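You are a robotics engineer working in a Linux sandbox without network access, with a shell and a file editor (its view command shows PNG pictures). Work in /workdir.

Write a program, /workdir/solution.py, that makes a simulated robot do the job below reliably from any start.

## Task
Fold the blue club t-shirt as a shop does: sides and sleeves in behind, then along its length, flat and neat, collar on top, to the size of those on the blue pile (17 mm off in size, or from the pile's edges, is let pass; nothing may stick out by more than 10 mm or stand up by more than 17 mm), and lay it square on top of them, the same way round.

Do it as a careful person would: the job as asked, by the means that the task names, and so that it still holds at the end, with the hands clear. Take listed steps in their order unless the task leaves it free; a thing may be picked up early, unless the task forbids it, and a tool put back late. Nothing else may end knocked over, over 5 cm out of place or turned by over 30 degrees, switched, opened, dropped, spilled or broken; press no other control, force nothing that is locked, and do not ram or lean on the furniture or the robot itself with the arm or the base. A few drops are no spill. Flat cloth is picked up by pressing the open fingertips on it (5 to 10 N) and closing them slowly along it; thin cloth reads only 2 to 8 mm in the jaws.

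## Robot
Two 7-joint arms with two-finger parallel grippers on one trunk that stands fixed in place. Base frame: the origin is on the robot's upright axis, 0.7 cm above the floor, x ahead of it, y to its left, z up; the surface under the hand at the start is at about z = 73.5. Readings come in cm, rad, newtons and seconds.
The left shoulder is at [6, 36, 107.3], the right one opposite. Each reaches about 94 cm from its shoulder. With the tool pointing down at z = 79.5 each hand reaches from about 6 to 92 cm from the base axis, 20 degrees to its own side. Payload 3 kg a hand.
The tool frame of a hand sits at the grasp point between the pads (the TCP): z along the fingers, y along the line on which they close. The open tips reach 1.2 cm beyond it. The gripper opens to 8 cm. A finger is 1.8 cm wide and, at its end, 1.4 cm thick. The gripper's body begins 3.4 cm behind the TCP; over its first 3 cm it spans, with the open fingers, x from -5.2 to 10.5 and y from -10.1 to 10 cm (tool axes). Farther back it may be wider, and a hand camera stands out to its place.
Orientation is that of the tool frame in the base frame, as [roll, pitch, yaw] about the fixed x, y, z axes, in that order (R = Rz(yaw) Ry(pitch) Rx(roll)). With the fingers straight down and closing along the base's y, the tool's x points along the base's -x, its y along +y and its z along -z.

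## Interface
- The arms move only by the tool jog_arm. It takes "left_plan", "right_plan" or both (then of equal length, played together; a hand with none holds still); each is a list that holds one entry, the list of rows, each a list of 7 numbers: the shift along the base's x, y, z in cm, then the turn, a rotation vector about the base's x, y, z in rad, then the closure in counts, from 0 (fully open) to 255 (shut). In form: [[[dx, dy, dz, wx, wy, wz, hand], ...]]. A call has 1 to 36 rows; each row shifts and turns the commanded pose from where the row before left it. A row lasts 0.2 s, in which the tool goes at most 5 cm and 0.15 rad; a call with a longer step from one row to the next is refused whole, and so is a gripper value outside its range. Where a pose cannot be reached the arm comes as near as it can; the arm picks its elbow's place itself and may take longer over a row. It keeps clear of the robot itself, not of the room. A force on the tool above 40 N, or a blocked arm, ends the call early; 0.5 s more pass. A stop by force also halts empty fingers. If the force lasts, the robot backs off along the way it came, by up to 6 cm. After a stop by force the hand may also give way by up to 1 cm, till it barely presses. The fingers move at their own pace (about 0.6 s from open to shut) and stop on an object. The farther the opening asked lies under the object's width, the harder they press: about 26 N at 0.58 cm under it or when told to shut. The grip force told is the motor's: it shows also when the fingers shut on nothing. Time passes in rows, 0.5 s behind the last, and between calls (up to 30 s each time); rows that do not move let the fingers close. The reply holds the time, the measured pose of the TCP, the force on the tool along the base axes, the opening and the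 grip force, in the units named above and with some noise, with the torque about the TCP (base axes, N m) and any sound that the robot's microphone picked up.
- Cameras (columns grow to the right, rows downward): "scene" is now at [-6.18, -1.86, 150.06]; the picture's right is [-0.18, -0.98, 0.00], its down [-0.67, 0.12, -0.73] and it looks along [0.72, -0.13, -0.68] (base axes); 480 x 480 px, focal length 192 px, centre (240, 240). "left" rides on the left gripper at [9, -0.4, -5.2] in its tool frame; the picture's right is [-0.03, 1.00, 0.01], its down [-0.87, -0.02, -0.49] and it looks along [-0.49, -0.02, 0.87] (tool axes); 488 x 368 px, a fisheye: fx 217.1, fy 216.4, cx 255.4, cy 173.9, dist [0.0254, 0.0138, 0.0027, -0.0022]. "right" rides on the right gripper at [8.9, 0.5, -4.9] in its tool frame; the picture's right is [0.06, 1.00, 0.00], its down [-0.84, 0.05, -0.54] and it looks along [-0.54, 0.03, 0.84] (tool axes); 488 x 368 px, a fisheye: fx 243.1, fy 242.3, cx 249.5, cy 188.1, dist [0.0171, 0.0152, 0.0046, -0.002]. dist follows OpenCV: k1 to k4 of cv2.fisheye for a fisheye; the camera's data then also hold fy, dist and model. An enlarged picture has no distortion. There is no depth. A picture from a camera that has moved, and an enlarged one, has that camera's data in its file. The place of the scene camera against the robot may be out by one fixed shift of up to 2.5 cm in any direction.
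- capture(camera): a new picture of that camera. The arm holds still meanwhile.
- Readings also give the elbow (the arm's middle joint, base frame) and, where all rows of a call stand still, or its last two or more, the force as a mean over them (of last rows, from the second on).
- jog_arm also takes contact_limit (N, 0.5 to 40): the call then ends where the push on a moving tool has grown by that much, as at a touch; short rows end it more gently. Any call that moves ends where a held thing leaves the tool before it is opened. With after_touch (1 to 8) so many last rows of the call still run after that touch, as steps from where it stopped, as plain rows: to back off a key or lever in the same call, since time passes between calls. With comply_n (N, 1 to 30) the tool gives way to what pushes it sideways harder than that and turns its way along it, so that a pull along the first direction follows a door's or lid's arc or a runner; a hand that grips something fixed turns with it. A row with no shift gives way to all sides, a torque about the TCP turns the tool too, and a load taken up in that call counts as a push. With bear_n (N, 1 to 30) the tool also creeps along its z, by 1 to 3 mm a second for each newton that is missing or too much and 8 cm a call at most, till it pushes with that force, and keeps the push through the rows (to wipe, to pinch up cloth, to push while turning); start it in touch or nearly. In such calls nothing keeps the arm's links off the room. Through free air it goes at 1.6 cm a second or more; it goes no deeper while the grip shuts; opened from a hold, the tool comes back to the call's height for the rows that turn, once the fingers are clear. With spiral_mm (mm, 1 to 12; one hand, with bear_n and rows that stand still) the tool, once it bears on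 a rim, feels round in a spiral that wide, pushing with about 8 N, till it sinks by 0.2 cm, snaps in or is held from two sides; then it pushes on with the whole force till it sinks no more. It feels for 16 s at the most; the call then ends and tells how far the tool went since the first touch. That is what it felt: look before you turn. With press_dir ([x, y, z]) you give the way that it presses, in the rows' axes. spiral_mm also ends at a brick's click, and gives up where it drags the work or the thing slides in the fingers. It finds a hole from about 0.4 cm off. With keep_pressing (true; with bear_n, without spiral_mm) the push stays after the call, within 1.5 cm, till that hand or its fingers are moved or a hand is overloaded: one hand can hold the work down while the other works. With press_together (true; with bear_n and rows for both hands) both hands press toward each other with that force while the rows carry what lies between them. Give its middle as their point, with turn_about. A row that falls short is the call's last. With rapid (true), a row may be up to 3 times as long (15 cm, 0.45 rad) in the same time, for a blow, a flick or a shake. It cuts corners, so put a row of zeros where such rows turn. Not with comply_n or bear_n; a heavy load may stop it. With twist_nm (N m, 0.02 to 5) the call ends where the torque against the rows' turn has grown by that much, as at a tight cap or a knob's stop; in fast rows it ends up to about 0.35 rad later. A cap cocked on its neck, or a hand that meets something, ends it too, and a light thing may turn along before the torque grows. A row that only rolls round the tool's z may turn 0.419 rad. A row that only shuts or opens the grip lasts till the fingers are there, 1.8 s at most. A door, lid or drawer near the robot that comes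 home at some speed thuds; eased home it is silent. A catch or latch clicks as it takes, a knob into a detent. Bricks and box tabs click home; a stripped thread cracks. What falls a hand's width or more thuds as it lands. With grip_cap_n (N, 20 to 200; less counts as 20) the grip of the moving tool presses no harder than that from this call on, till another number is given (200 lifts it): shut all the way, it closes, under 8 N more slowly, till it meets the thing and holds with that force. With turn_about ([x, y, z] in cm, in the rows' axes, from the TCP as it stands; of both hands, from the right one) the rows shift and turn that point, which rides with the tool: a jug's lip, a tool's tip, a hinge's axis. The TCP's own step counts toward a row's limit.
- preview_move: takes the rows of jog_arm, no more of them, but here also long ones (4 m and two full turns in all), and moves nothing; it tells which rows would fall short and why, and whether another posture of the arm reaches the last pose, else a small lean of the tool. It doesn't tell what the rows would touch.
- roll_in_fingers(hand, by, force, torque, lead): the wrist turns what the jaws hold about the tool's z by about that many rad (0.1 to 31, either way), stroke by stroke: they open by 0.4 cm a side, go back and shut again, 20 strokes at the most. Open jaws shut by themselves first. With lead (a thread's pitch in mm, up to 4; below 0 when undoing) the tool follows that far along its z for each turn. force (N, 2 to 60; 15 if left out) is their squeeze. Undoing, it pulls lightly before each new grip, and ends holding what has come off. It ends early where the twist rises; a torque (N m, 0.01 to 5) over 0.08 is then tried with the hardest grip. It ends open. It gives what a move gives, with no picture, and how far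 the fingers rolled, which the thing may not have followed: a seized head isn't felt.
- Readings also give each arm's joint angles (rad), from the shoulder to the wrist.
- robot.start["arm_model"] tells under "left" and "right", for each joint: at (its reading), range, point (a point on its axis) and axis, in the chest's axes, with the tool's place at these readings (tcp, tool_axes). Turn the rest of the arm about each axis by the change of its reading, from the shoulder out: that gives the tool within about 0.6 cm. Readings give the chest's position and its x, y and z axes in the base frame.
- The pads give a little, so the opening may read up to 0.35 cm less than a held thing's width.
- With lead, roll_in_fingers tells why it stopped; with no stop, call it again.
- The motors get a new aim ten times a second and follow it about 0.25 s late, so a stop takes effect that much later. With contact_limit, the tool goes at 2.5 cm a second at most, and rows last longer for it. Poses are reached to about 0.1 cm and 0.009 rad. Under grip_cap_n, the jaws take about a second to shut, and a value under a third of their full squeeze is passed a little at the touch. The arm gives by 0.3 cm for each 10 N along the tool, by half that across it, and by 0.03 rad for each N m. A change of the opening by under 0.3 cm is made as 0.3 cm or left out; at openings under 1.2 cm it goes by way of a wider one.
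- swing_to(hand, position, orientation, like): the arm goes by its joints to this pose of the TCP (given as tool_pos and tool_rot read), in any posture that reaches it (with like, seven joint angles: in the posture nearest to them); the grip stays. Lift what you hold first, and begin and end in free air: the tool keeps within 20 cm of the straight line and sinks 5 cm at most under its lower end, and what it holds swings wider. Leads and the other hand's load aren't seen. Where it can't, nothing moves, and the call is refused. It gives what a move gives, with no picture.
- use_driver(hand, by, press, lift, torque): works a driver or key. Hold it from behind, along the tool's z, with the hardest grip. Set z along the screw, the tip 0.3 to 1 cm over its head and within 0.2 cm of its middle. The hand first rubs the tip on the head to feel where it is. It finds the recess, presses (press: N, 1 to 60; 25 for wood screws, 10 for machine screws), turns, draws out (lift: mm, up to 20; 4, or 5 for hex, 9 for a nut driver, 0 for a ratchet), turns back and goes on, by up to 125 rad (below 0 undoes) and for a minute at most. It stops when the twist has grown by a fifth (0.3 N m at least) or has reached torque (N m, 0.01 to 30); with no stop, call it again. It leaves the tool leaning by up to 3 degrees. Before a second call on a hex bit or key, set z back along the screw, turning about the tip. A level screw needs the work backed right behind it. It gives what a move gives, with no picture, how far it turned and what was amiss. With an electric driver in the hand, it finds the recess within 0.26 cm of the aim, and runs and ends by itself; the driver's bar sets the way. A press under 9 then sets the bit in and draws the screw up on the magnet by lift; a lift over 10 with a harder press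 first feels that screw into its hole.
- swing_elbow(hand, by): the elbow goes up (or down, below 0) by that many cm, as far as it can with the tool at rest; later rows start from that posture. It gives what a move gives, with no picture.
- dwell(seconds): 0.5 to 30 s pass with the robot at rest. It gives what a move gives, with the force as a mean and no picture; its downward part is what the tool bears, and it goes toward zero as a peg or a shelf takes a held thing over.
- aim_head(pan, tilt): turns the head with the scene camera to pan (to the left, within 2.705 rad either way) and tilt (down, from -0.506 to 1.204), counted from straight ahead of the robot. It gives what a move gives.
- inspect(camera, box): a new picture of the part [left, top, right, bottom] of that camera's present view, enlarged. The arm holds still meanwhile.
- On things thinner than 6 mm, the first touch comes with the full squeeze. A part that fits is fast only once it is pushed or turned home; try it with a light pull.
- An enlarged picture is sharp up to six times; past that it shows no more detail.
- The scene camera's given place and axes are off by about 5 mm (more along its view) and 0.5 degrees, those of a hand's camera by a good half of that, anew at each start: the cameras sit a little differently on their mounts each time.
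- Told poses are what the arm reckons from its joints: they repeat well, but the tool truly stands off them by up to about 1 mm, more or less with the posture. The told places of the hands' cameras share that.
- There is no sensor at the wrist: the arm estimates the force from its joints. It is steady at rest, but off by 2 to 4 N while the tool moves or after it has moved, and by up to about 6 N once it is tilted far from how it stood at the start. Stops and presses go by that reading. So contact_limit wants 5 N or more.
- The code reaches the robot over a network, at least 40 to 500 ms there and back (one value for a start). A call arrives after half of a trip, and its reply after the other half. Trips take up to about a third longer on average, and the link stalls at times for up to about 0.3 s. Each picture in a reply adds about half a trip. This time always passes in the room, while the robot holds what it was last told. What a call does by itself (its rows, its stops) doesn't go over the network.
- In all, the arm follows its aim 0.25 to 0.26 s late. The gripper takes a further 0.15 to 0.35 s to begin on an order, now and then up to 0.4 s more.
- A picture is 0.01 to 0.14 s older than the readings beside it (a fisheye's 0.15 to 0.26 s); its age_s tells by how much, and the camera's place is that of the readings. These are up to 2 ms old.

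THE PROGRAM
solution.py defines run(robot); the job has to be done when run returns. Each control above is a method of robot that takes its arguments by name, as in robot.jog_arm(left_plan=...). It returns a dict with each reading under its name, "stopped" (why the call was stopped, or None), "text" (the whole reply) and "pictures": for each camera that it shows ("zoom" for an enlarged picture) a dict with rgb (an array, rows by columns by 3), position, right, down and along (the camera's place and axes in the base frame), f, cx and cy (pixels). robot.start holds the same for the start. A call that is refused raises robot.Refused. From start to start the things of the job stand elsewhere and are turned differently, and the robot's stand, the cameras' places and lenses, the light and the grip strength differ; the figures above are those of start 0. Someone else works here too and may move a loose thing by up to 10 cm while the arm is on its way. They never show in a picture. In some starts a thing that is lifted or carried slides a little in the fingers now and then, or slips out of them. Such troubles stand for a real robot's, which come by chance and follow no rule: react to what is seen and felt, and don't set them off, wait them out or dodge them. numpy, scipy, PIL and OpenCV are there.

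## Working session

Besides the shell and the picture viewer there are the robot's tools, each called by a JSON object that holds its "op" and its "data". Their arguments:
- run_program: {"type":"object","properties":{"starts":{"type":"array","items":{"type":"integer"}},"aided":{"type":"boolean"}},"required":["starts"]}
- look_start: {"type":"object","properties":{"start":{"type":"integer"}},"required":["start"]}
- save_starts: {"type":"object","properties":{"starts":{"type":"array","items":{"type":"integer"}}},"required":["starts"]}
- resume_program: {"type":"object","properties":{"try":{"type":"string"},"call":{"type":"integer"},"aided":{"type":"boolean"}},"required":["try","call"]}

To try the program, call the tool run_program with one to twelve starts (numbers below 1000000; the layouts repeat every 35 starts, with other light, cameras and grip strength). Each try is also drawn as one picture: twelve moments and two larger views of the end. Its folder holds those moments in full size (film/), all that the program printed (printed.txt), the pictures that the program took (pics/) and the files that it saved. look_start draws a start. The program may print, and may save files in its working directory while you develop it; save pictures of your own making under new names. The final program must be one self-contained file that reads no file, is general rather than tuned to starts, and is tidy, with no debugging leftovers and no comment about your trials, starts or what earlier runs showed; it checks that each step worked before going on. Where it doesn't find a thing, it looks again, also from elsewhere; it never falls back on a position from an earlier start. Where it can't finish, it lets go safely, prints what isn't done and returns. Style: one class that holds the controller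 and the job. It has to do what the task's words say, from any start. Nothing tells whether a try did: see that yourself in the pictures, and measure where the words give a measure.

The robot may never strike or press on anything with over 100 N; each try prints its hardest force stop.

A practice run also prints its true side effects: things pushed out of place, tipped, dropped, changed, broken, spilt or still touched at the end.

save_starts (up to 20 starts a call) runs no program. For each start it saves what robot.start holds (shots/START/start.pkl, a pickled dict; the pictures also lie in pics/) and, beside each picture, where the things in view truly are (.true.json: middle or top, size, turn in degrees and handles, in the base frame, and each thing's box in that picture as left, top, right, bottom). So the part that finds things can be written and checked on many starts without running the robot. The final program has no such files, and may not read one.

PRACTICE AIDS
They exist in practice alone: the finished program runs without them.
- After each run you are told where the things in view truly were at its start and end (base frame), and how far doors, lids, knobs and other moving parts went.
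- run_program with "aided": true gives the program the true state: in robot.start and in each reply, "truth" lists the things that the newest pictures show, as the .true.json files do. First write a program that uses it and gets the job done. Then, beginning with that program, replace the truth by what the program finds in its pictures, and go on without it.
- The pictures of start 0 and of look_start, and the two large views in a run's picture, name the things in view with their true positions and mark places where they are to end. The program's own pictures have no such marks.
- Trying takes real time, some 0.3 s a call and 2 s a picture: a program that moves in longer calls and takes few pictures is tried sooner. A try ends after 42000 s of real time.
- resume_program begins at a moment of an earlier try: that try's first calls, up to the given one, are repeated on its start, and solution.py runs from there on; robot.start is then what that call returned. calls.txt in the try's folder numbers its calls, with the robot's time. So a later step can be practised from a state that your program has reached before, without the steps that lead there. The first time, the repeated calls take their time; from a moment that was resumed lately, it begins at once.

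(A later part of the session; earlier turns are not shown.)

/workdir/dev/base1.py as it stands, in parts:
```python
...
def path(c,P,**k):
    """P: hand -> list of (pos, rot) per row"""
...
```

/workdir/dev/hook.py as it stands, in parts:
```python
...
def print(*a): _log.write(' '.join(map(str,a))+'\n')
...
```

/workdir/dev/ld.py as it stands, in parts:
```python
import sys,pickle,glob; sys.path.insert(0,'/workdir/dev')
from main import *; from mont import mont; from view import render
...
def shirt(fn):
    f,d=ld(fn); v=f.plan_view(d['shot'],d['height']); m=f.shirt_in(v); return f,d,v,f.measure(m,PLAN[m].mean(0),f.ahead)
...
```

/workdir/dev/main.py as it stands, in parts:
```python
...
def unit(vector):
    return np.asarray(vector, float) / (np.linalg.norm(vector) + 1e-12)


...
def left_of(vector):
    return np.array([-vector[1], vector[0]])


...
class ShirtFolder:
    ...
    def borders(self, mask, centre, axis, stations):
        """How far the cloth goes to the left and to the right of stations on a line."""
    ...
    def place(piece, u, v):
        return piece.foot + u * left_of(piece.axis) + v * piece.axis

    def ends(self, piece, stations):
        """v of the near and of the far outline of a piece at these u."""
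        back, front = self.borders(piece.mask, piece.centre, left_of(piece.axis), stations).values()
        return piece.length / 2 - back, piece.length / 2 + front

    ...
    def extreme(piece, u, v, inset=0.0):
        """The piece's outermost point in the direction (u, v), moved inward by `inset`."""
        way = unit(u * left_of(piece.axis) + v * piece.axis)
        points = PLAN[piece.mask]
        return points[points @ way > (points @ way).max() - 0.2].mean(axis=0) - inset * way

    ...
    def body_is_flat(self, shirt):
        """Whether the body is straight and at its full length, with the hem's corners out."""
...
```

View /tmp/m.png

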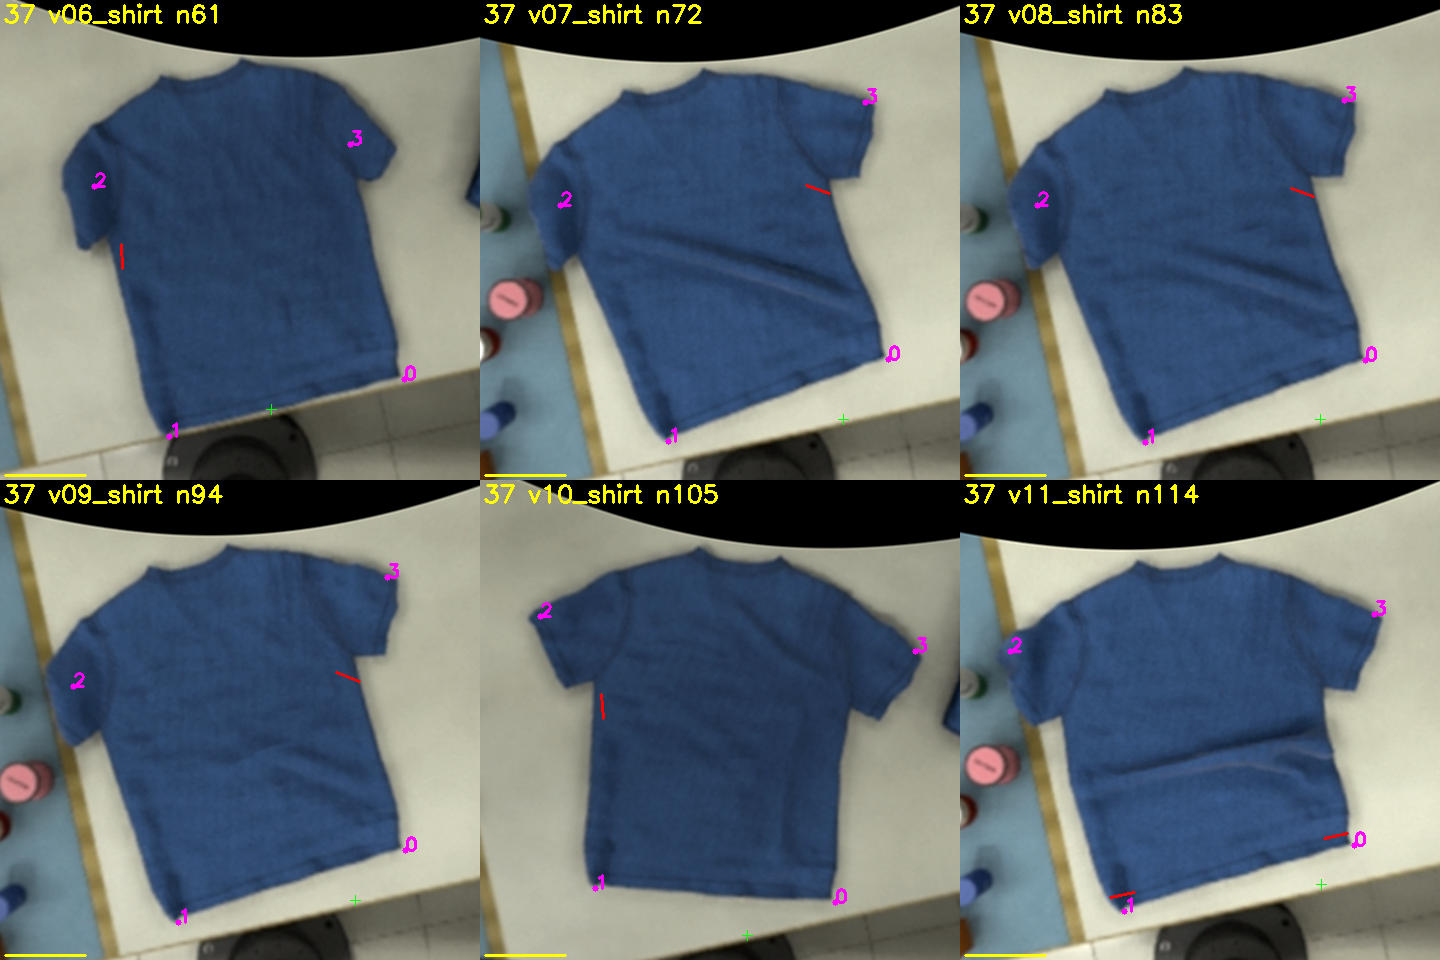

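```bash
cd /workdir && for s in 40 45 52; do echo == $s; grep -E "table|look|slide|flip|lay_by|fit" runs/039_start$s/log.txt | head -42 | cut -c1-130; done; ls runs/039_start52/*.pkl runs/039_start45/*.pkl | xargs -n1 basename | tr '\n' ' '
```

```text
== 40
    table 74.41 yaw -4.5 near 46.8 mat 46.0 origin [49.  7.] pile c[ 68.9 -34.6] a-22.5 L21.7 W18.1 h3.96 e[ 67.8 -33.4] ea-23.2
    look 16 c[67.8  1. ] a-6.7 L18.4 W21.7 area 356 flat/sl 0 0.915 0.969 off -5.4 open 0.24 top 7.3
    fit 0.44 axis 86 crease 0 hem 0 sleeves 0
    look 33 c[74.4  3.2] a0.8 L32.7 W31.4 area 1055 flat/sl 0 0.935 0.912 off -0.6 open 0.69 top 3.2
    fit 0.90 axis 2 crease 12 hem 2 sleeves 1
lay_by_hem n40 t84 real378 27.341033265039567
    look 46 c[64.2  4.8] a-8.0 L33.8 W31.9 area 1088 flat/sl 0 0.819 0.770 off -1.8 open 0.73 top 3.1
lay_by_shoulders n46 t101 real467
    look 57 c[72.2  5.2] a-4.5 L43.7 W31.9 area 1372 flat/sl 1 0.634 0.621 off 0.0 open 0.9 top 2.1
slide n57 t129 real617 left
    look 66 c[72.7 15.7] a-0.5 L41.9 W32.9 area 1415 flat/sl 0 0.665 0.793 off 11.1 open 0.93 top 1.9
lay_by_shoulders n66 t150 real696
lay_by_hem n72 t168 real793 28.690350294131996
    look 78 c[65.   5.1] a-5.7 L35.3 W32.0 area 1155 flat/sl 0 0.776 0.763 off -1.0 open 0.76 top 2.5
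lay_by_shoulders n78 t186 real886
    look 89 c[72.   4.8] a-4.1 L43.6 W31.7 area 1375 flat/sl 1 0.638 0.632 off -0.4 open 0.91 top 2.5
slide n89 t215 real1030 left
    look 98 c[73.4 16.4] a4.7 L39.9 W31.4 area 1337 flat/sl 0 0.661 0.822 off 12.8 open 0.88 top 2.1
lay_by_shoulders n98 t237 real1092
lay_by_hem n104 t254 real1146 25.84606739912283
    look 110 c[65.1  5.4] a-5.8 L35.5 W31.2 area 1149 flat/sl 0 0.758 0.765 off -0.6 open 0.77 top 2.5
lay_by_shoulders n110 t271 real1240
    look 121 c[70.4  5.3] a-4.5 L43.5 W31.5 area 1345 flat/sl 1 0.617 0.624 off -0.1 open 0.88 top 2.6
slide n121 t298 real1400 left
    look 130 c[73.  16.2] a4.0 L40.1 W31.9 area 1337 flat/sl 0 0.636 0.828 off 12.5 open 0.89 top 1.9
lay_by_shoulders n130 t319 real1462
lay_by_hem n136 t337 real1519 26.28576230585676
    look 142 c[65.1  5.9] a-4.5 L35.5 W31.3 area 1145 flat/sl 0 0.758 0.783 off 0.1 open 0.76 top 2.6
lay_by_shoulders n142 t355 real1624
    look 153 c[70.8  5.1] a-3.4 L43.6 W31.8 area 1373 flat/sl 1 0.616 0.653 off -0.0 open 0.9 top 2.6
slide n153 t386 real1792 left
    look 162 c[73.3 15.8] a2.8 L40.3 W31.9 area 1357 flat/sl 0 0.650 0.821 off 11.9 open 0.9 top 1.9
lay_by_shoulders n162 t408 real1851
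lay_by_hem n168 t426 real1897 26.048879054577377
    look 174 c[64.9  5.3] a-4.5 L35.3 W31.9 area 1146 flat/sl 0 0.763 0.764 off -0.5 open 0.76 top 2.2
lay_by_shoulders n174 t443 real1975
    look 185 c[71.7  5. ] a-4.5 L43.5 W31.9 area 1355 flat/sl 1 0.626 0.633 off -0.2 open 0.89 top 2.6
slide n185 t472 real2098 left
    look 194 c[73.2 15.8] a4.1 L39.9 W32.1 area 1342 flat/sl 0 0.642 0.828 off 12.2 open 0.88 top 2.0
lay_by_shoulders n194 t492 real2145
lay_by_hem n200 t509 real2195 26.34367666063338
    look 207 c[64.9  5.7] a-6.0 L35.2 W31.4 area 1134 flat/sl 0 0.747 0.790 off -0.4 open 0.75 top 2.3
== 45
    table 74.26 yaw 12.0 near 36.6 mat 16.0 origin [40.3 -6.8] pile c[ 69.1 -42.3] a2.6 L22.0 W18.3 h3.23 e[ 67.5 -41.6] ea2.6
    look 16 c[67.1 -7.3] a-19.5 L24.3 W17.8 area 359 flat/sl 0 0.504 0.575 off -15.4 open 0.24 top 7.2
    fit 0.43 axis -67 crease 2 hem 0 sleeves 0
    look 33 c[67.  -2.1] a13.1 L31.4 W31.2 area 1016 flat/sl 0 0.965 0.946 off -0.7 open 0.67 top 3.5
    fit 0.89 axis 18 crease 10 hem 2 sleeves 1
lay_by_hem n40 t81 real343 27.08487954560625
    look 48 c[61.  -2.8] a9.2 L43.7 W30.5 area 1355 flat/sl 1 0.680 0.651 off -0.8 open 0.89 top 3.2
slide n48 t99 real437 left
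    look 64 c[63.7 24.3] a15.5 L29.2 W11.2 area 333 flat/sl 0 0.431 0.550 off 26.4 open 0.36 top 4.8
    fit 0.35 axis 47 crease 6 hem 0 sleeves 0
    look 84 c[70.8  2.5] a-8.8 L20.7 W35.0 area 673 flat/sl 0 1.101 1.241 off -4.3 open 0.45 top 4.6
    fit 0.78 axis -78 crease 2 hem 0 sleeves 0
    look 103 c[68.6  3. ] a6.5 L26.0 W28.3 area 739 flat/sl 0 0.989 1.210 off 2.1 open 0.49 top 5.4
    fit 0.81 axis -18 crease 4 hem 1 sleeves 1
    look 120 c[67.1 -1.4] a18.1 L22.1 W28.2 area 687 flat/sl 0 1.423 1.247 off 1.7 open 0.47 top 3.9
    fit 0.77 axis 60 crease 2 hem 0 sleeves 0
    look 137 c[64.7 -4.6] a16.1 L26.3 W31.2 area 860 flat/sl 0 1.220 1.090 off -1.8 open 0.6 top 3.9
    fit 0.83 axis 21 crease 6 hem 2 sleeves 2
lay_by_hem n144 t334 real1764 27.771044272767273
    look 151 c[61.3 -2.4] a9.6 L43.3 W31.2 area 1377 flat/sl 1 0.693 0.679 off -0.4 open 0.9 top 2.5
slide n151 t354 real1854 left
    look 160 c[61.7 10.1] a20.4 L41.5 W30.1 area 1330 flat/sl 1 0.667 0.793 off 13.4 open 0.89 top 2.2
slide n160 t374 real1900 right
    look 169 c[61.1 -1.8] a-2.6 L41.7 W31.8 area 1426 flat/sl 0 0.821 0.796 off -1.8 open 0.95 top 1.9
lay_by_shoulders n169 t390 real1941
    look 182 c[60.5  6. ] a12.0 L43.3 W31.7 area 1331 flat/sl 1 0.618 0.619 off 8.3 open 0.87 top 2.4
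slide n182 t419 real2154 right
    look 191 c[62.4 -1.3] a6.5 L41.8 W32.6 area 1363 flat/sl 1 0.744 0.638 off -0.1 open 0.91 top 2.5
slide n191 t434 real2202 left
    look 200 c[60.8 10.4] a21.2 L41.1 W31.4 area 1334 flat/sl 0 0.653 0.791 off 14.1 open 0.91 top 2.4
lay_by_shoulders n200 t454 real2242
    look 213 c[59.7  5. ] a8.5 L43.1 W31.9 area 1308 flat/sl 0 0.643 0.560 off 6.9 open 0.86 top 2.7
lay_by_shoulders n213 t483 real2359
    look 224 c[61.9  4.5] a22.8 L40.9 W31.3 area 1220 flat/sl 0 0.637 0.628 off 8.3 open 0.81 top 2.6
    fit 0.88 axis 21 crease 18 hem 2 sleeves 0
lay_by_hem n231 t527 real2537 28.90010034584655
    look 237 c[62.1 -2.5] a12.0 L43.0 W31.3 area 1347 flat/sl 1 0.690 0.689 off -0.4 open 0.9 top 3.5
slide n237 t546 real2626 left
== 52
    table 74.98 yaw 12.8 near 32.9 mat 46.0 origin [38.5 12.8] pile c[ 65.  -19.9] a9.1 L21.7 W18.2 h3.18 e[ 63.4 -19.4] ea9.3
    look 18 c[48.4 26.1] a15.6 L18.3 W21.2 area 348 flat/sl 0 0.898 0.967 off 11.9 open 0.23 top 7.2
    fit 0.43 axis 111 crease 0 hem 0 sleeves 0
    look 35 c[66.7 16. ] a17.4 L31.5 W30.8 area 1012 flat/sl 0 1.004 0.832 off -2.0 open 0.67 top 4.0
    fit 0.88 axis 25 crease 10 hem 2 sleeves 1
lay_by_hem n42 t92 real386 25.12413580603321
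    look 48 c[56.8 15.4] a6.1 L42.6 W30.3 area 1355 flat/sl 0 0.751 0.699 off -2.5 open 0.89 top 3.8
lay_by_shoulders n48 t110 real484
    look 59 c[59.3 16.9] a13.3 L43.2 W31.3 area 1393 flat/sl 1 0.703 0.671 off -0.5 open 0.91 top 2.9
slide n59 t140 real647 left
    look 68 c[58.8 28.9] a21.0 L42.6 W31.2 area 1407 flat/sl 1 0.698 0.777 off 12.5 open 0.93 top 2.8
slide n68 t161 real718 right
    look 77 c[60.1 17.1] a11.1 L42.5 W32.2 area 1448 flat/sl 0 0.819 0.766 off -0.8 open 0.96 top 2.7
lay_by_shoulders n77 t177 real778
    look 88 c[61.4 17.5] a14.9 L43.3 W31.5 area 1375 flat/sl 1 0.650 0.659 off -0.2 open 0.92 top 2.4
slide n88 t204 real919 left
    look 97 c[59.9 29.2] a22.9 L42.6 W31.9 area 1413 flat/sl 1 0.674 0.780 off 12.8 open 0.93 top 2.5
slide n97 t224 real984 right
    look 108 c[60.5 27.9] a20.0 L42.8 W31.8 area 1423 flat/sl 1 0.690 0.763 off 10.9 open 0.94 top 2.5
slide n108 t241 real1024 right
    look 117 c[67.4 14.4] a-6.3 L42.0 W26.5 area 1252 flat/sl 0 0.777 0.700 off -7.8 open 0.84 top 4.0
lay_by_shoulders n117 t256 real1068
    look 130 c[54.3 26.3] a12.3 L36.6 W26.3 area 1037 flat/sl 0 0.798 0.649 off 9.6 open 0.69 top 5.6
    fit 0.80 axis 21 crease 12 hem 0 sleeves 0
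    look 148 c[68.4 17.7] a23.1 L23.3 W36.8 area 853 flat/sl 0 1.218 1.060 off 1.5 open 0.55 top 5.2
    fit 0.84 axis 109 crease 6 hem 1 sleeves 1
    look 167 c[67.3 20.1] a28.9 L23.6 W36.2 area 726 flat/sl 0 1.286 1.224 off 5.8 open 0.49 top 5.0
    fit 0.83 axis 61 crease 2 hem 2 sleeves 2
lay_by_hem n174 t405 real1820 26.160875367617187
    look 180 c[62.4 17.4] a7.1 L41.2 W37.5 area 1292 flat/sl 0 0.643 0.647 off -1.7 open 0.87 top 3.2
    fit 0.85 axis 88 crease 26 hem 1 sleeves 2
    look 197 c[62.4 19.2] a11.7 L38.7 W31.8 area 1278 flat/sl 0 0.857 0.836 off 0.7 open 0.86 top 3.6
flip n197 t469 real2075
lay_by_hem n207 t489 real2157
    look 213 c[54.5 14.9] a0.2 L41.9 W24.0 area 1067 flat/sl 0 0.638 0.679 off -3.5 open 0.72 top 4.0
    fit 0.76 axis 6 crease 18 hem 0 sleeves 0
    look 232 c[68.4 20.3] a58.4 L22.0 W34.2 area 699 flat/sl 0 1.230 1.005 off 14.2 open 0.48 top 4.6
    fit 0.79 axis 69 crease 2 hem 0 sleeves 0
v01_pile.pkl v02_shirt.pkl v03_trail.pkl v04_shirt.pkl v05_shirt.pkl v06_shirt.pkl v07_trail.pkl v08_shirt.pkl v09_trail.pkl v10_shirt.pkl v11_trail.pkl v12_shirt.pkl v13_trail.pkl v14_shirt.pkl v15_shirt.pkl v16_shirt.pkl v17_shirt.pkl v18_shirt.pkl v19_shirt.pkl v20_shirt.pkl v21_shirt.pkl v22_shirt.pkl v23_shirt.pkl v01_pile.pkl v02_shirt.pkl v03_trail.pkl v04_shirt.pkl v05_shirt.pkl v06_shirt.pkl v07_shirt.pkl v08_shirt.pkl v09_shirt.pkl v10_shirt.pkl v11_shirt.pkl v12_shirt.pkl v13_shirt.pkl v14_trail.pkl v15_shirt.pkl v16_trail.pkl v17_shirt.pkl v18_shirt.pkl v19_trail.pkl v20_shirt.pkl v21_shirt.pkl v22_trail.pkl v23_shirt.pkl v24_trail.pkl 
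```

```bash
cd /workdir && python3 dev/view.py 4 380 runs/039_start40/v0[67]_shirt.pkl runs/039_start40/v10_shirt.pkl runs/039_start45/v1[567]_shirt.pkl runs/039_start52/v0[678]_shirt.pkl runs/039_start52/v{18,20,21}_shirt.pkl; sed -n '/^5[0-9] /p;/^6[0-1] /p' runs/039_start45/arm.txt | cut -c1-250
```

```text
50 jog_a t106.0 wall 45 [60.  11.5 10.8 -3.9  0.  -0. ] e[ 26.  28. 132.] q[ 0.4  0.5  0.   2.1 -0.   0.6 -3.5] | [ 60.  -39.5  30.    1.8  -0.    0. ] e[ 15. -36. 139.] q[ 0.3  0.  -0.4  2.1  0.   1.  -1.8]
52 jog_a t108.0 wall 45 [60.  11.5  1.8 -3.9  0.  -0. ] e[ 30.  27. 127.] q[ 0.3  0.7  0.1  2.  -0.1  0.5 -3.4] | [ 60.  -39.5  30.    1.8  -0.    0. ] e[ 15. -36. 139.] q[ 0.3  0.  -0.4  2.1  0.   1.  -1.8]
53 jog_a t109.6 wall 45 [60.  11.5  1.5 -3.9  0.  -0. ] e[ 30.  26. 127.] q[ 0.4  0.7  0.1  2.  -0.1  0.5 -3.4] | [ 60.  -39.5  30.    1.8  -0.    0. ] e[ 15. -36. 139.] q[ 0.3  0.  -0.4  2.1  0.   1.  -1.8]
54 jog_a t117.6 wall 45 [59.  23.   1.5  1.   0.   0. ] e[ 25.  17. 126.] q[ 1.   0.8 -0.7  2.1  0.9  0.6  0.6] | [ 60.  -39.5  30.    1.8  -0.    0. ] e[ 15. -36. 139.] q[ 0.3  0.  -0.4  2.1  0.   1.  -1.8]
55 jog_a t119.3 wall 45 [58.8 24.6  1.5  1.7  0.   0. ] e[ 24.  16. 125.] q[ 1.   0.8 -0.8  2.1  1.   0.6  1.2] | [ 60.  -39.5  30.    1.8  -0.    0. ] e[ 15. -36. 139.] q[ 0.3  0.  -0.4  2.1  0.   1.  -1.8]
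56 jog_a t120.3 wall 45 [58.7 24.6  7.2  1.7  0.   0. ] e[ 22.  17. 128.] q[ 1.1  0.7 -0.9  2.2  0.9  0.7  1.3] | [ 60.  -39.5  30.    1.8  -0.    0. ] e[ 15. -36. 139.] q[ 0.3  0.  -0.4  2.1  0.   1.  -1.8]
57 jog_a t125.4 wall 53 [59.6 34.1 30.1 -1.4  0.   0. ] e[ 14.  36. 139.] q[ 0.9 -0.  -0.9  2.2 -0.   1.  -1.3] | [50.1  8.7 41.1  3.3  0.4  0.1] e[ 12. -29. 139.] q[ 0.8  0.   0.1  1.9 -0.3  0.9 -2.3]
59 jog_a t128.8 wall 58 [59.6 34.1 30.  -1.4 -0.   0. ] e[ 17.  55. 132.] q[ 1.7 -0.7 -1.5  2.1 -0.8  1.2 -0.8] | [52.6 17.9 40.9  3.3  0.4  0.1] e[ 17. -23. 135.] q[ 0.8  0.3  0.1  1.6 -0.4  1.  -2.3]
60 jog_a t130.3 wall 58 [59.6 34.1 30.  -1.4 -0.   0. ] e[ 17.  55. 132.] q[ 1.7 -0.7 -1.5  2.1 -0.8  1.2 -0.8] | [52.6 17.7 40.9  3.3  0.4  0.1] e[ 17. -23. 135.] q[ 0.8  0.3  0.1  1.6 -0.4  1.  -2.3]
61 jog_a t131.4 wall 58 [59.6 34.1 38.5 -1.4 -0.   0. ] e[ 17.  55. 131.] q[ 1.7 -0.8 -1.3  1.9 -0.8  1.5 -0.8] | [52.6 17.8 49.5  3.3  0.4  0.1] e[ 17. -22. 135.] q[ 0.8  0.3  0.1  1.3 -0.3  1.2 -2.3]
```

View /tmp/m.png

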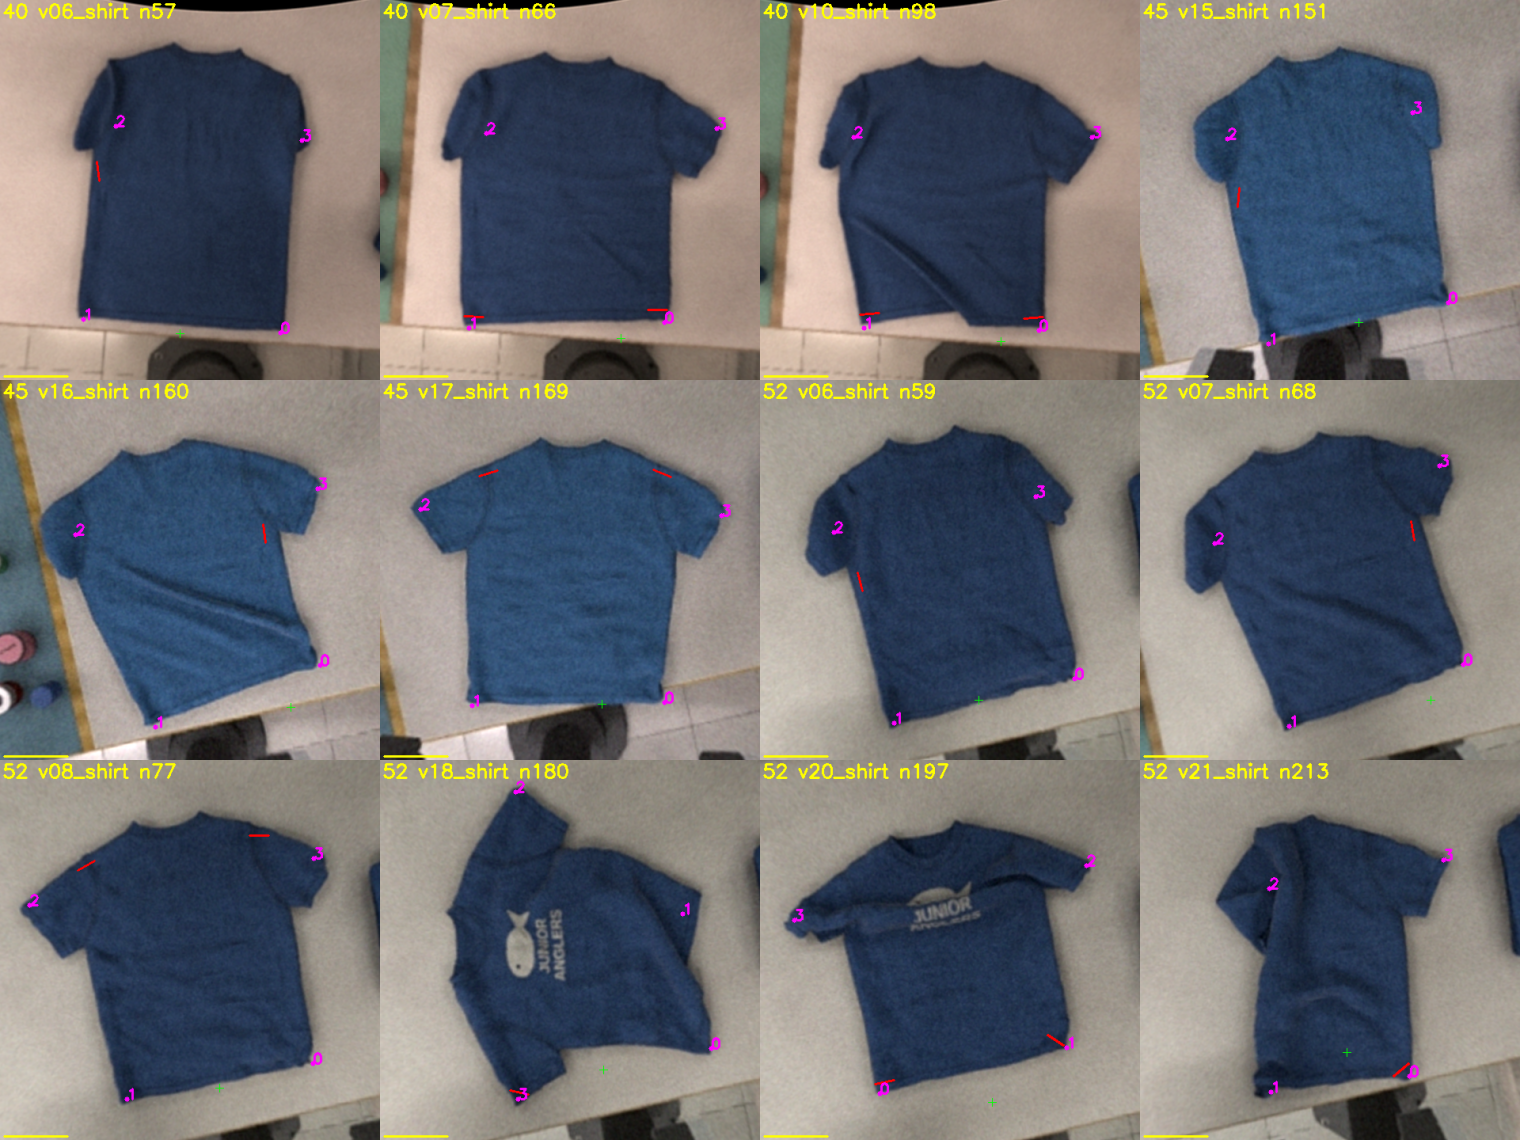

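```bash
cd /workdir && cat dev/ld.py; cat > /tmp/fl.py <<'E'
import sys; sys.path.insert(0,'/workdir/dev')
from ld import *
np.set_printoptions(precision=1,suppress=True)
for f in sys.argv[1:]:
    r=shirt(f); s=r[0]; sh=r[-1]
    if sh.length<38 or sh.width<28: continue
    sides = s.borders(sh.mask, sh.foot, sh.axis, np.linspace(4, 20, 17))
    missing = [(s.place(sh, side * sh.width / 2, 0) - s.extreme(sh, side, -1)) @ unit(side * left_of(sh.axis) - sh.axis) for side in (1, -1)]
    drops = sh.length - s.ends(sh, [13, -13])[1]
    if not s.body_is_flat(sh): print(f[5:].replace('_shirt.pkl',''),'L%.1f W%.1f r%.2f'%(sh.length,sh.width,sh.length/sh.width),'sides',np.array([np.abs(x-sh.width/2).max() for x in sides.values()]),'miss',np.array(missing),'drops',drops,'foot %.1f'%(sh.foot@s.ahead-s.near))
E
python3 /tmp/fl.py runs/039*/v*_shirt.pkl; for s in 58 62 69; do echo == $s; grep -E "table" runs/039_start$s/log.txt | cut -c1-150;  sed -n '/^carry_to_pile/,/^square_up/p' runs/039_start$s/log.txt | head -22| cut -c1-200; done
```

```text
import sys,pickle,glob; sys.path.insert(0,'/workdir/dev')
from main import *; from mont import mont; from view import render
np.set_printoptions(precision=1,suppress=True,linewidth=200)
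class _R:
    start={}
def ld(fn):
    d=pickle.load(open(fn,'rb')); d['shot']['blueness']=d['shot']['blueness'].astype(np.float32)
    f=ShirtFolder(_R); f.table=d['table']; vars(f).update(d['ctx']); f.pile=SimpleNamespace(**d['pile'])
    T=[t for t in d['truth'] or [] if t['name'].startswith('blue club')]; d['T']=T[0] if T else None
    return f,d
def shirt(fn):
    f,d=ld(fn); v=f.plan_view(d['shot'],d['height']); m=f.shirt_in(v); return f,d,v,f.measure(m,PLAN[m].mean(0),f.ahead)
def uv(p,x): x=np.asarray(x)[...,:2]-p.foot; return np.stack([x@left_of(p.axis),x@p.axis],-1)
039_start37/v11 L40.7 W32.6 r1.25 sides [0.5 0.6] miss [1.  1.5] drops [2.6 3.9] foot 4.6
039_start37/v22 L41.3 W32.3 r1.28 sides [0.4 0.9] miss [0.5 0.3] drops [2.9 3.9] foot 4.1
039_start40/v07 L41.9 W32.9 r1.27 sides [0.1 0.2] miss [0.3 1.1] drops [2.4 3.4] foot 3.5
039_start40/v10 L39.9 W31.4 r1.27 sides [0.9 5.3] miss [ 0.9 -0.9] drops [2.7 3.7] foot 5.4
039_start40/v13 L40.1 W31.9 r1.26 sides [0.9 0.8] miss [ 1.  -0.7] drops [2.2 3.6] foot 4.9
039_start40/v16 L40.3 W31.9 r1.26 sides [1.  0.8] miss [ 0.7 -0.6] drops [1.7 3.3] foot 5.0
039_start40/v19 L39.9 W32.1 r1.24 sides [0.8 4.5] miss [ 0.9 -0.7] drops [3.1 3.5] foot 5.2
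039_start40/v22 L40.7 W32.4 r1.25 sides [0.6 0.6] miss [ 0.7 -0.4] drops [3.  3.6] foot 4.4
039_start45/v17 L41.7 W31.8 r1.31 sides [0.6 0.8] miss [0.6 1.7] drops [4. 3.] foot 2.6
039_start45/v20 L41.1 W31.4 r1.31 sides [0.8 0.8] miss [1.7 0.5] drops [2.4 3.6] foot 4.8
039_start45/v21 L43.1 W31.9 r1.35 sides [0.2 0.2] miss [0.4 1.3] drops [2.8 6.5] foot 1.4
039_start45/v22 L40.9 W31.3 r1.31 sides [0.4 0.5] miss [0.4 0.8] drops [0.8 4.4] foot 4.8
039_start52/v05 L42.6 W30.3 r1.40 sides [0.6 0.8] miss [0.9 2.2] drops [3.5 4.1] foot 4.8
039_start52/v08 L42.5 W32.2 r1.32 sides [0.2 0.4] miss [0.6 1.8] drops [3.  3.4] foot 8.2
039_start52/v18 L41.2 W37.5 r1.10 sides [1.7 1.9] miss [-0.7 -1.9] drops [ 6.5 14.4] foot 11.3
039_start52/v20 L38.7 W31.8 r1.22 sides [0.3 0.3] miss [0.2 1.8] drops [2.8 3.1] foot 12.8
039_start58/v05 L40.6 W31.5 r1.29 sides [0.7 0.3] miss [-0.5  1.7] drops [3.5 4.1] foot 10.9
039_start62/v05 L42.4 W31.7 r1.34 sides [0.4 0.3] miss [1.2 2. ] drops [3.7 3.7] foot 1.7
039_start69/v07 L40.1 W32.2 r1.24 sides [0.5 0.4] miss [1.4 0.8] drops [3.5 3.6] foot -1.7
== 58
    table 75.20 yaw -7.3 near 28.0 mat 41.0 origin [38.5  8.2] pile c[ 46.7 -31. ] a8.6 L21.6 W18.0 h3.64 e[ 45.2 -30.4] ea8.3
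carry_to_pile n143 t314 real1310
    pile 145 c[ 46.7 -31. ] a8.4 L21.5 W18.0 h3.64 e[ 45.2 -30.5] ea8.4
    look 147 c[70.4  3.5] a-5.4 L20.8 W18.5 area 374 flat/sl 0 0.699 0.702 off 0.0 open 0.26 top 4.0
    pinch 152 diff 0.02 r [63.9  4.2  1.7] lean0.23 F15 w0.87 dt 12.9
    over: emblem moved [-0.6  0.4] hang [17.5 16.2 16.1]
touch_stack n157 t349 real1663
      > 158 jog_arm right hand : row 8 (row 8: joint 5, 6 at its end (1 is at the shoulder); short by 0.3 cm and 0.07 rad)
Not done: a pose was out of reach.
let_go n158 t351 real1668
      > 160 jog_arm right hand : row 1 (row 1: joint 5, 6 at its end (1 is at the shoulder); short by 3.7 cm and 0.0 rad)
      > 161 jog_arm right hand : row 1 (row 1: joint 5, 6 at its end (1 is at the shoulder); short by 1.1 cm and 0.105 rad)
end n161 t355 real1670
    truth {'centre': [44.6, -30.8, 80.8], 'corners': [[57.3, -35.9, 79.5], [55.7, -22.8, 79.2], [35.0, -23.3, 82.4], [38.7, -41.5, 82.0]], 'top_z': 84.3, 'own_corners': [[51.9, -28.7, 79.9], [51.1, -3
    truth {'centre': [46.4, -31.1, 78.0], 'corners': [[56.5, -39.2, 78.7], [53.9, -20.6, 78.6], [34.2, -26.0, 77.8], [36.2, -39.7, 77.4]], 'top_z': 79.2}
    truth {'centre': [45.9, -31.8, 76.1], 'corners': [[55.6, -40.3, 76.8], [53.8, -21.8, 76.8], [34.0, -26.1, 76.4], [35.3, -39.9, 76.3]], 'top_z': 77.1}
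== 62
    table 73.37 yaw 10.8 near 34.5 mat 36.5 origin [38.5 16. ] pile c[ 68.8 -18.4] a41.6 L21.8 W18.2 h3.43 e[ 67.2 -18.7] ea42.0
carry_to_pile n133 t308 real1306
      swing 135 left [-2.  -0.6  1.5  2.1  0.7  1.2 -2.3]
    pile 136 c[ 68.8 -18.4] a41.6 L21.7 W18.2 h3.43 e[ 67.2 -18.7] ea42.3
    look 138 c[65.9 21.3] a12.1 L21.4 W18.4 area 377 flat/sl 0 0.685 0.701 off 0.6 open 0.27 top 4.5
    pinch 143 diff 0.04 r [59.2 19.8  1.8] lean0.23 F12 w0.74 dt 10.9
    over: emblem moved [-0.1 -1. ] hang [18.6 15.3 15.4]
touch_stack n148 t342 real1581
    -> 6.200000000000003
pat_flat n151 t349 real1645 6.200000000000003
square_up n153 t364 real1779 6.200000000000003
== 69
    table 73.85 yaw 13.2 near 44.4 mat 24.0 origin [47.5 -1.6] pile c[ 73.  -34.4] a16.2 L22.1 W18.5 h3.37 e[ 71.4 -34.1] ea16.2
carry_to_pile n149 t326 real1657
    pile 151 c[ 73.1 -34.3] a16.5 L22.1 W18.4 h3.37 e[ 71.5 -33.9] ea16.5
    look 153 c[70.3  3.2] a-3.2 L21.6 W18.7 area 386 flat/sl 0 0.708 0.690 off -6.2 open 0.27 top 3.7
      > 158 jog_arm stopped in row 1 (right hand): the force on the tool passed its limit at 43 N (the readings are from after the stop); the commande
    pinch 158 diff 0.01 r [63.   3.7  2.1] lean0.21 F-0 w3.48 dt 8.0
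    over: emblem moved [-0.6 -0.4] hang [22.1 22.5 20.7]
touch_stack n163 t354 real1843
    -> 5.859999999999999
pat_flat n166 t362 real1889 5.859999999999999
square_up n168 t375 real1974 5.859999999999999
```

```bash
cd /workdir && cat dev/z.py; ls runs/039_start62/pics | tail -14; ls runs/039_start62/film; python3 dev/z.py 380 4 runs/039_start{38,58,62,69}; cp /tmp/m.png /tmp/m1.png; tail -12 runs/039_start58/arm.txt | cut -d'|' -f2; grep -E "^1(5[5-9]|6[0-2]) " runs/039_start69/arm.txt | cut -d'|' -f2
```

```text
# z.py SIZE COLS run... : all zoom pictures of runs (only those after the resume point are usually there)
import cv2,glob,numpy as np,sys
S,C=int(sys.argv[1]),int(sys.argv[2]); ims=[]
for r in sys.argv[3:]:
    for f in sorted(glob.glob(r+'/pics/*zoom*.png')):
        im=cv2.imread(f).astype(np.float32); im=255*(im/np.percentile(im,90)).clip(0,1)**0.6; im=cv2.resize(im.astype(np.uint8),(S,S),interpolation=cv2.INTER_AREA)
        cv2.putText(im,r.split('start')[-1],(4,20),0,.7,(0,0,255),2); ims.append(im)
while len(ims)%C: ims.append(ims[0]*0)
cv2.imwrite('/tmp/m.png',np.vstack([np.hstack(ims[i:i+C]) for i in range(0,len(ims),C)]))
194_right.json
194_right.png
200_right.json
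200_right.png
205_right.json
205_right.png
211_right.json
211_right.png
216_right.json
216_right.png
221_scene.json
221_scene.png
222_zoom.json
222_zoom.png
00_0s.png
01_32s.png
02_51s.png
03_82s.png
04_105s.png
05_130s.png
06_170s.png
07_203s.png
08_257s.png
09_323s.png
10_384s.png
11_431s.png
 [63.3  4.3 11.8  1.5  0.2 -0. ] e[ 27. -22. 128.] q[ 0.6  0.6  0.1  1.7 -0.3  0.6 -0.6]
 [63.2  4.2  2.8  1.5  0.2 -0. ] e[ 30. -20. 123.] q[ 0.6  0.8  0.   1.7 -0.4  0.5 -0.6]
 [63.4  4.2  2.2  1.5  0.2 -0. ] e[ 30. -20. 123.] q[ 0.6  0.8  0.   1.7 -0.3  0.5 -0.6]
 [63.9  4.2  1.7  1.5  0.2 -0. ] e[ 30. -20. 122.] q[ 0.6  0.8  0.   1.7 -0.4  0.5 -0.6]
 [ 60.1 -29.2  25.4  -1.4   0.    0. ] e[ 16. -34. 138.] q[ 0.4  0.1 -0.2  2.2  0.   0.9  1.5]
 [ 41.6 -31.8   6.4  -1.4   0.3   0. ] e[ 20. -37. 137.] q[-0.4  0.2  0.6  3.   0.4 -0.3  1.2]
 [ 41.5 -31.8   6.3  -1.4   0.3   0. ] e[ 20. -37. 137.] q[-0.4  0.2  0.6  3.   0.4 -0.3  1.2]
 [ 39.5 -32.1  14.8  -1.4   0.3   0. ] e[ 16. -47. 137.] q[-1.4  0.5  1.9  2.8  1.9 -0.5 -0.2]
 [ 44.  -31.3  15.5  -0.4   0.1   0. ] e[ 20. -38. 137.] q[-0.5  0.2  0.7  2.3  2.9 -0.6 -2.3]
 [ 44.  -31.4  15.5  -0.4   0.1   0. ] e[ 20. -38. 137.] q[-0.5  0.2  0.7  2.3  2.9 -0.6 -2.3]
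 [ 44.  -31.4  15.8  -0.4   0.1   0. ] e[ 20. -38. 137.] q[-0.5  0.2  0.7  2.3  2.9 -0.6 -2.3]
 [ 44.2 -31.4  16.   -0.4   0.1   0. ] e[ 20. -38. 137.] q[-0.5  0.2  0.7  2.3  2.9 -0.6 -2.3]
 [62.7  3.6  2.8  1.5  0.2 -0. ] e[ 29. -19. 123.] q[ 0.6  0.8 -0.   1.7 -0.3  0.4 -0.7]
 [62.9  3.7  2.3  1.5  0.2 -0. ] e[ 30. -19. 122.] q[ 0.6  0.8 -0.   1.7 -0.2  0.5 -0.7]
 [63.   3.7  2.1  1.5  0.2 -0. ] e[ 29. -19. 122.] q[ 0.6  0.8 -0.   1.7 -0.2  0.5 -0.7]
 [ 86.5 -30.3  26.5  -1.3   0.1   0. ] e[ 36. -32. 119.] q[ 0.2  0.9 -0.3  0.8  0.3  1.3  1.3]
 [ 67.8 -35.8   6.1  -1.3   0.3   0.1] e[ 30. -34. 129.] q[ 0.1  0.6 -0.   2.1  0.7  0.1  0.7]
 [ 67.8 -35.8   6.1  -1.3   0.3   0.1] e[ 30. -34. 129.] q[ 0.1  0.6 -0.   2.1  0.7  0.1  0.7]
```

View /tmp/m1.png

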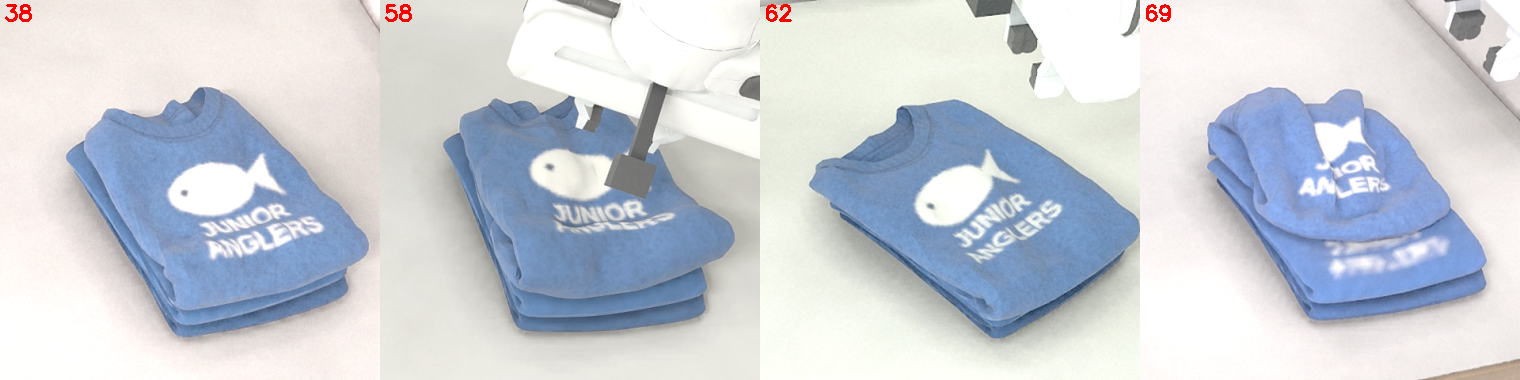

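```bash
cd /workdir && python3 dev/t6.py runs/031* 2>&1 | grep -v corners | cut -c1-170; for r in runs/031* runs/039*; do if grep -q '^carry_to_pile' $r/log.txt; then echo $r; sed -n '/^carry_to_pile/,$p' $r/log.txt | grep -E "pinch|over:" | cut -c1-110; fi; done; python3 dev/tab.py | cut -c1-120; cat dev/fk.py
```

```text
031_start19 strip L43.7 W [14.3 15.4 18.4] neck [ 0.2 41.7] top 4.0 parcel L21.9 W17.8 neck [-1.9 18.5] hem [20.1 19.9] top 4.3
   pile L22.0 W18.3 | fold [-1.4 -1.4 -0.8] sides [ 8.6  9.4 10.1] [7.9 8.4 8.6] neck [ 1.5 20.1] hem [15.6 16.6] top 7.2 
031_start31 strip L42.7 W [13.4 14.5 18.3] neck [ 0.7 42.1] top 4.3 parcel L21.0 W17.4 neck [-1.4 19.7] hem [20.3 19.7] top 4.6
   pile L22.0 W18.3 | fold [-1.4 -0.5  0.8] sides [7.5 8.4 9.4] [7.2 8.4 8.2] neck [ 1.5 21.1] hem [16.9 18.7] top 7.1 
031_start6 strip L43.7 W [16.  18.7 18.9] neck [-0.3 42.3] top 3.9 parcel L21.4 W18.4 neck [-1.  19.6] hem [20.9 20.6] top 4.0
   pile L21.9 W18.3 | fold [-0.7 -1.  -0.6] sides [9.1 9.4 9.1] [9.4 9.6 8.9] neck [-0.3 20.9] hem [18.9 18.3] top 6.9 
runs/031_start19
    pinch 133 diff 0.08 r [62.6 -1.7  2.2] lean0.22 F9 w1.09 dt 15.6
    over: emblem moved [-1.1 -0.7] hang [16.6 14.7 14.9]
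runs/031_start31
    pinch 156 diff 0.01 r [62.9 -4.4  2.2] lean0.23 F4 w1.09 dt 9.5
    over: emblem moved [ 0.  -0.4] hang [18.  15.3 17. ]
runs/031_start6
    pinch 133 diff 0.03 r [62.4  9.4  2. ] lean0.21 F-1 w4.42 dt 13.3
    over: emblem moved [-0.1 -0.3] hang [17.8 17.1 16. ]
runs/039_start38
    pinch 132 diff 0.05 r [62.1  9.2  1.7] lean0.23 F11 w0.84 dt 12.8
    over: emblem moved [-0.6  0.8] hang [15.7 16.8 17. ]
runs/039_start58
    pinch 152 diff 0.02 r [63.9  4.2  1.7] lean0.23 F15 w0.87 dt 12.9
    over: emblem moved [-0.6  0.4] hang [17.5 16.2 16.1]
runs/039_start62
    pinch 143 diff 0.04 r [59.2 19.8  1.8] lean0.23 F12 w0.74 dt 10.9
    over: emblem moved [-0.1 -1. ] hang [18.6 15.3 15.4]
runs/039_start69
    pinch 158 diff 0.01 r [63.   3.7  2.1] lean0.21 F-0 w3.48 dt 8.0
    over: emblem moved [-0.6 -0.4] hang [22.1 22.5 20.7]
0 yaw -2 near 42 (x at y=10: 43) n1739 mat 41 n564 | pile a 25 b -34 (mat-b 75) xy [ 67. -35.] | heap a 22 b -2
1 yaw -9 near 34 (x at y=10: 36) n1317 mat 48 n429 | pile a 20 b -32 (mat-b 80) xy [ 48. -40.] | heap a 30 b 4
2 yaw 12 near 46 (x at y=10: 45) n1787 mat 17 n962 | pile a -46 b 0 (mat-b 17) xy [0. 0.] | heap a 25 b -23
3 yaw 3 near 26 (x at y=10: 25) n607 mat 39 n485 | pile a 22 b -33 (mat-b 72) xy [ 49. -30.] | heap a 22 b -2
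4 yaw 6 near 26 (x at y=10: 25) n1008 mat 35 n681 | pile a 30 b -34 (mat-b 69) xy [ 59. -28.] | heap a 28 b -1
5 yaw -4 near 46 (x at y=10: 47) n1564 mat 47 n330 | pile a 24 b -30 (mat-b 77) xy [ 69. -35.] | heap a 21 b 5
6 yaw -6 near 32 (x at y=10: 33) n1704 mat 47 n894 | pile a 36 b -24 (mat-b 71) xy [ 65. -31.] | heap a 30 b 11
7 yaw -14 near 34 (x at y=10: 38) n1188 mat 46 n682 | pile a 24 b -31 (mat-b 78) xy [ 49. -44.] | heap a 26 b 1
8 yaw -2 near 43 (x at y=10: 43) n1728 mat 40 n904 | pile a 25 b -33 (mat-b 72) xy [ 67. -36.] | heap a 24 b 4
9 yaw -6 near 34 (x at y=10: 35) n1715 mat 46 n936 | pile a 23 b -24 (mat-b 69) xy [ 54. -30.] | heap a 19 b 12
10 yaw 14 near 38 (x at y=10: 37) n1427 mat 16 n549 | pile a 19 b -57 (mat-b 73) xy [ 68. -42.] | heap a 23 b -22
11 yaw 4 near 30 (x at y=10: 29) n1184 mat 23 n815 | pile a 23 b -53 (mat-b 76) xy [ 56. -48.] | heap a 24 b -21
12 yaw 4 near 25 (x at y=10: 24) n1407 mat 36 n949 | pile a 18 b -36 (mat-b 72) xy [ 46. -32.] | heap a 30 b -7
13 yaw -7 near 34 (x at y=10: 35) n674 mat 76 n164 | pile a 30 b -35 (mat-b 111) xy [ 59. -43.] | heap a 25 b 14
14 yaw 4 near 30 (x at y=10: 30) n1054 mat 44 n518 | pile a 30 b -32 (mat-b 76) xy [ 62. -28.] | heap a 32 b 2
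15 yaw 0 near 32 (x at y=10: 32) n1766 mat 42 n1066 | pile a 37 b -32 (mat-b 73) xy [ 69. -32.] | heap a 25 b -2
16 yaw 6 near 30 (x at y=10: 29) n1243 mat 36 n736 | pile a 28 b -41 (mat-b 76) xy [ 62. -35.] | heap a 27 b -6
17 yaw 12 near 33 (x at y=10: 32) n820 mat 50 n210 | pile a 26 b -34 (mat-b 84) xy [ 65. -20.] | heap a 21 b 14
18 yaw -8 near 30 (x at y=10: 32) n1089 mat 40 n491 | pile a 31 b -36 (mat-b 76) xy [ 56. -44.] | heap a 28 b 1
19 yaw -6 near 24 (x at y=10: 26) n729 mat 38 n380 | pile a 32 b -37 (mat-b 74) xy [ 53. -42.] | heap a 26 b 4
20 yaw -4 near 29 (x at y=10: 30) n1059 mat 44 n668 | pile a 28 b -36 (mat-b 80) xy [ 54. -39.] | heap a 21 b -0
21 yaw 10 near 40 (x at y=10: 38) n1752 mat 24 n758 | pile a 20 b -48 (mat-b 71) xy [ 67. -37.] | heap a 25 b -18
22 yaw 11 near 28 (x at y=10: 27) n871 mat 46 n551 | pile a 22 b -36 (mat-b 82) xy [ 56. -26.] | heap a 22 b 13
23 yaw -6 near 28 (x at y=10: 29) n1349 mat 40 n716 | pile a 22 b -26 (mat-b 67) xy [ 46. -31.] | heap a 23 b 7
24 yaw -6 near 36 (x at y=10: 37) n1040 mat 46 n203 | pile a 27 b -32 (mat-b 78) xy [ 59. -39.] | heap a 24 b 15
25 yaw -2 near 45 (x at y=10: 45) n1802 mat 45 n644 | pile a 28 b -31 (mat-b 76) xy [ 72. -35.] | heap a 23 b 3
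26 yaw -14 near 34 (x at y=10: 37) n1138 mat 40 n689 | pile a 21 b -32 (mat-b 73) xy [ 46. -44.] | heap a 24 b -3
27 yaw 11 near 32 (x at y=10: 31) n1224 mat 38 n785 | pile a 32 b -32 (mat-b 70) xy [ 69. -19.] | heap a 24 b 4
28 yaw 5 near 36 (x at y=10: 35) n1116 mat 37 n541 | pile a 30 b -34 (mat-b 71) xy [ 69. -28.] | heap a 24 b 1
29 yaw -10 near 34 (x at y=10: 36) n1505 mat 45 n787 | pile a 32 b -25 (mat-b 70) xy [ 61. -35.] | heap a 29 b 1
30 yaw -4 near 46 (x at y=10: 47) n1482 mat 39 n512 | pile a 27 b -35 (mat-b 74) xy [ 71. -40.] | heap a 25 b -3
31 yaw -14 near 44 (x at y=10: 48) n1815 mat 45 n482 | pile a 24 b -29 (mat-b 74) xy [ 60. -45.] | heap a 26 b 12
32 yaw 2 near 24 (x at y=10: 23) n485 mat 72 n140 | pile a 35 b -28 (mat-b 100) xy [ 60. -26.] | heap a 22 b 13
33 yaw 8 near 30 (x at y=10: 28) n1280 mat 32 n891 | pile a 17 b -48 (mat-b 80) xy [ 53. -41.] | heap a 28 b -2
34 yaw 14 near 44 (x at y=10: 42) n1575 mat 25 n492 | pile a 19 b -51 (mat-b 76) xy [ 73. -34.] | heap a 28 b -11
import pickle,numpy as np
from scipy.spatial.transform import Rotation as R
st=pickle.load(open('/workdir/shots/0/start.pkl','rb'))
def fk(h,q):
    m=st['arm_model'][h]; P=np.array(m['point']+[m['tcp']],float); A=np.array(m['axis'],float)
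    for i in range(7):
        r=R.from_rotvec(A[i]*(q[i]-m['at'][i])); P[i+1:]=P[i]+r.apply(P[i+1:]-P[i])
        if i<6: A[i+1:]=r.apply(A[i+1:])
    return P+st['chest position'],A
if __name__=='__main__':
    np.set_printoptions(precision=1,suppress=True)
    for l,r in (([0,.5,.6,2.6,.3,0,-1.5],[.3,.5,.6,2.5,.9,-.1,-1.7]),([-.2,.5,.7,2.7,.5,-.1,-1.6],[.4,.5,.4,2.5,.7,0,-1.4]),([-.2,.4,.8,2.7,1,0,-2.1],[.5,.5,.4,2.4,0,0,-.8]),([.1,.5,.6,2.6,.1,-.1,-1.2],[.2,.5,.5,2.6,.1,-.2,-1])):
        for h,q in(('left',l),('right',r)):
            P,A=fk(h,q); print(h,'wrist',P[5]-P[7],'ax6',A[5],'j7',P[6]-P[7],'tcp',P[7])
```

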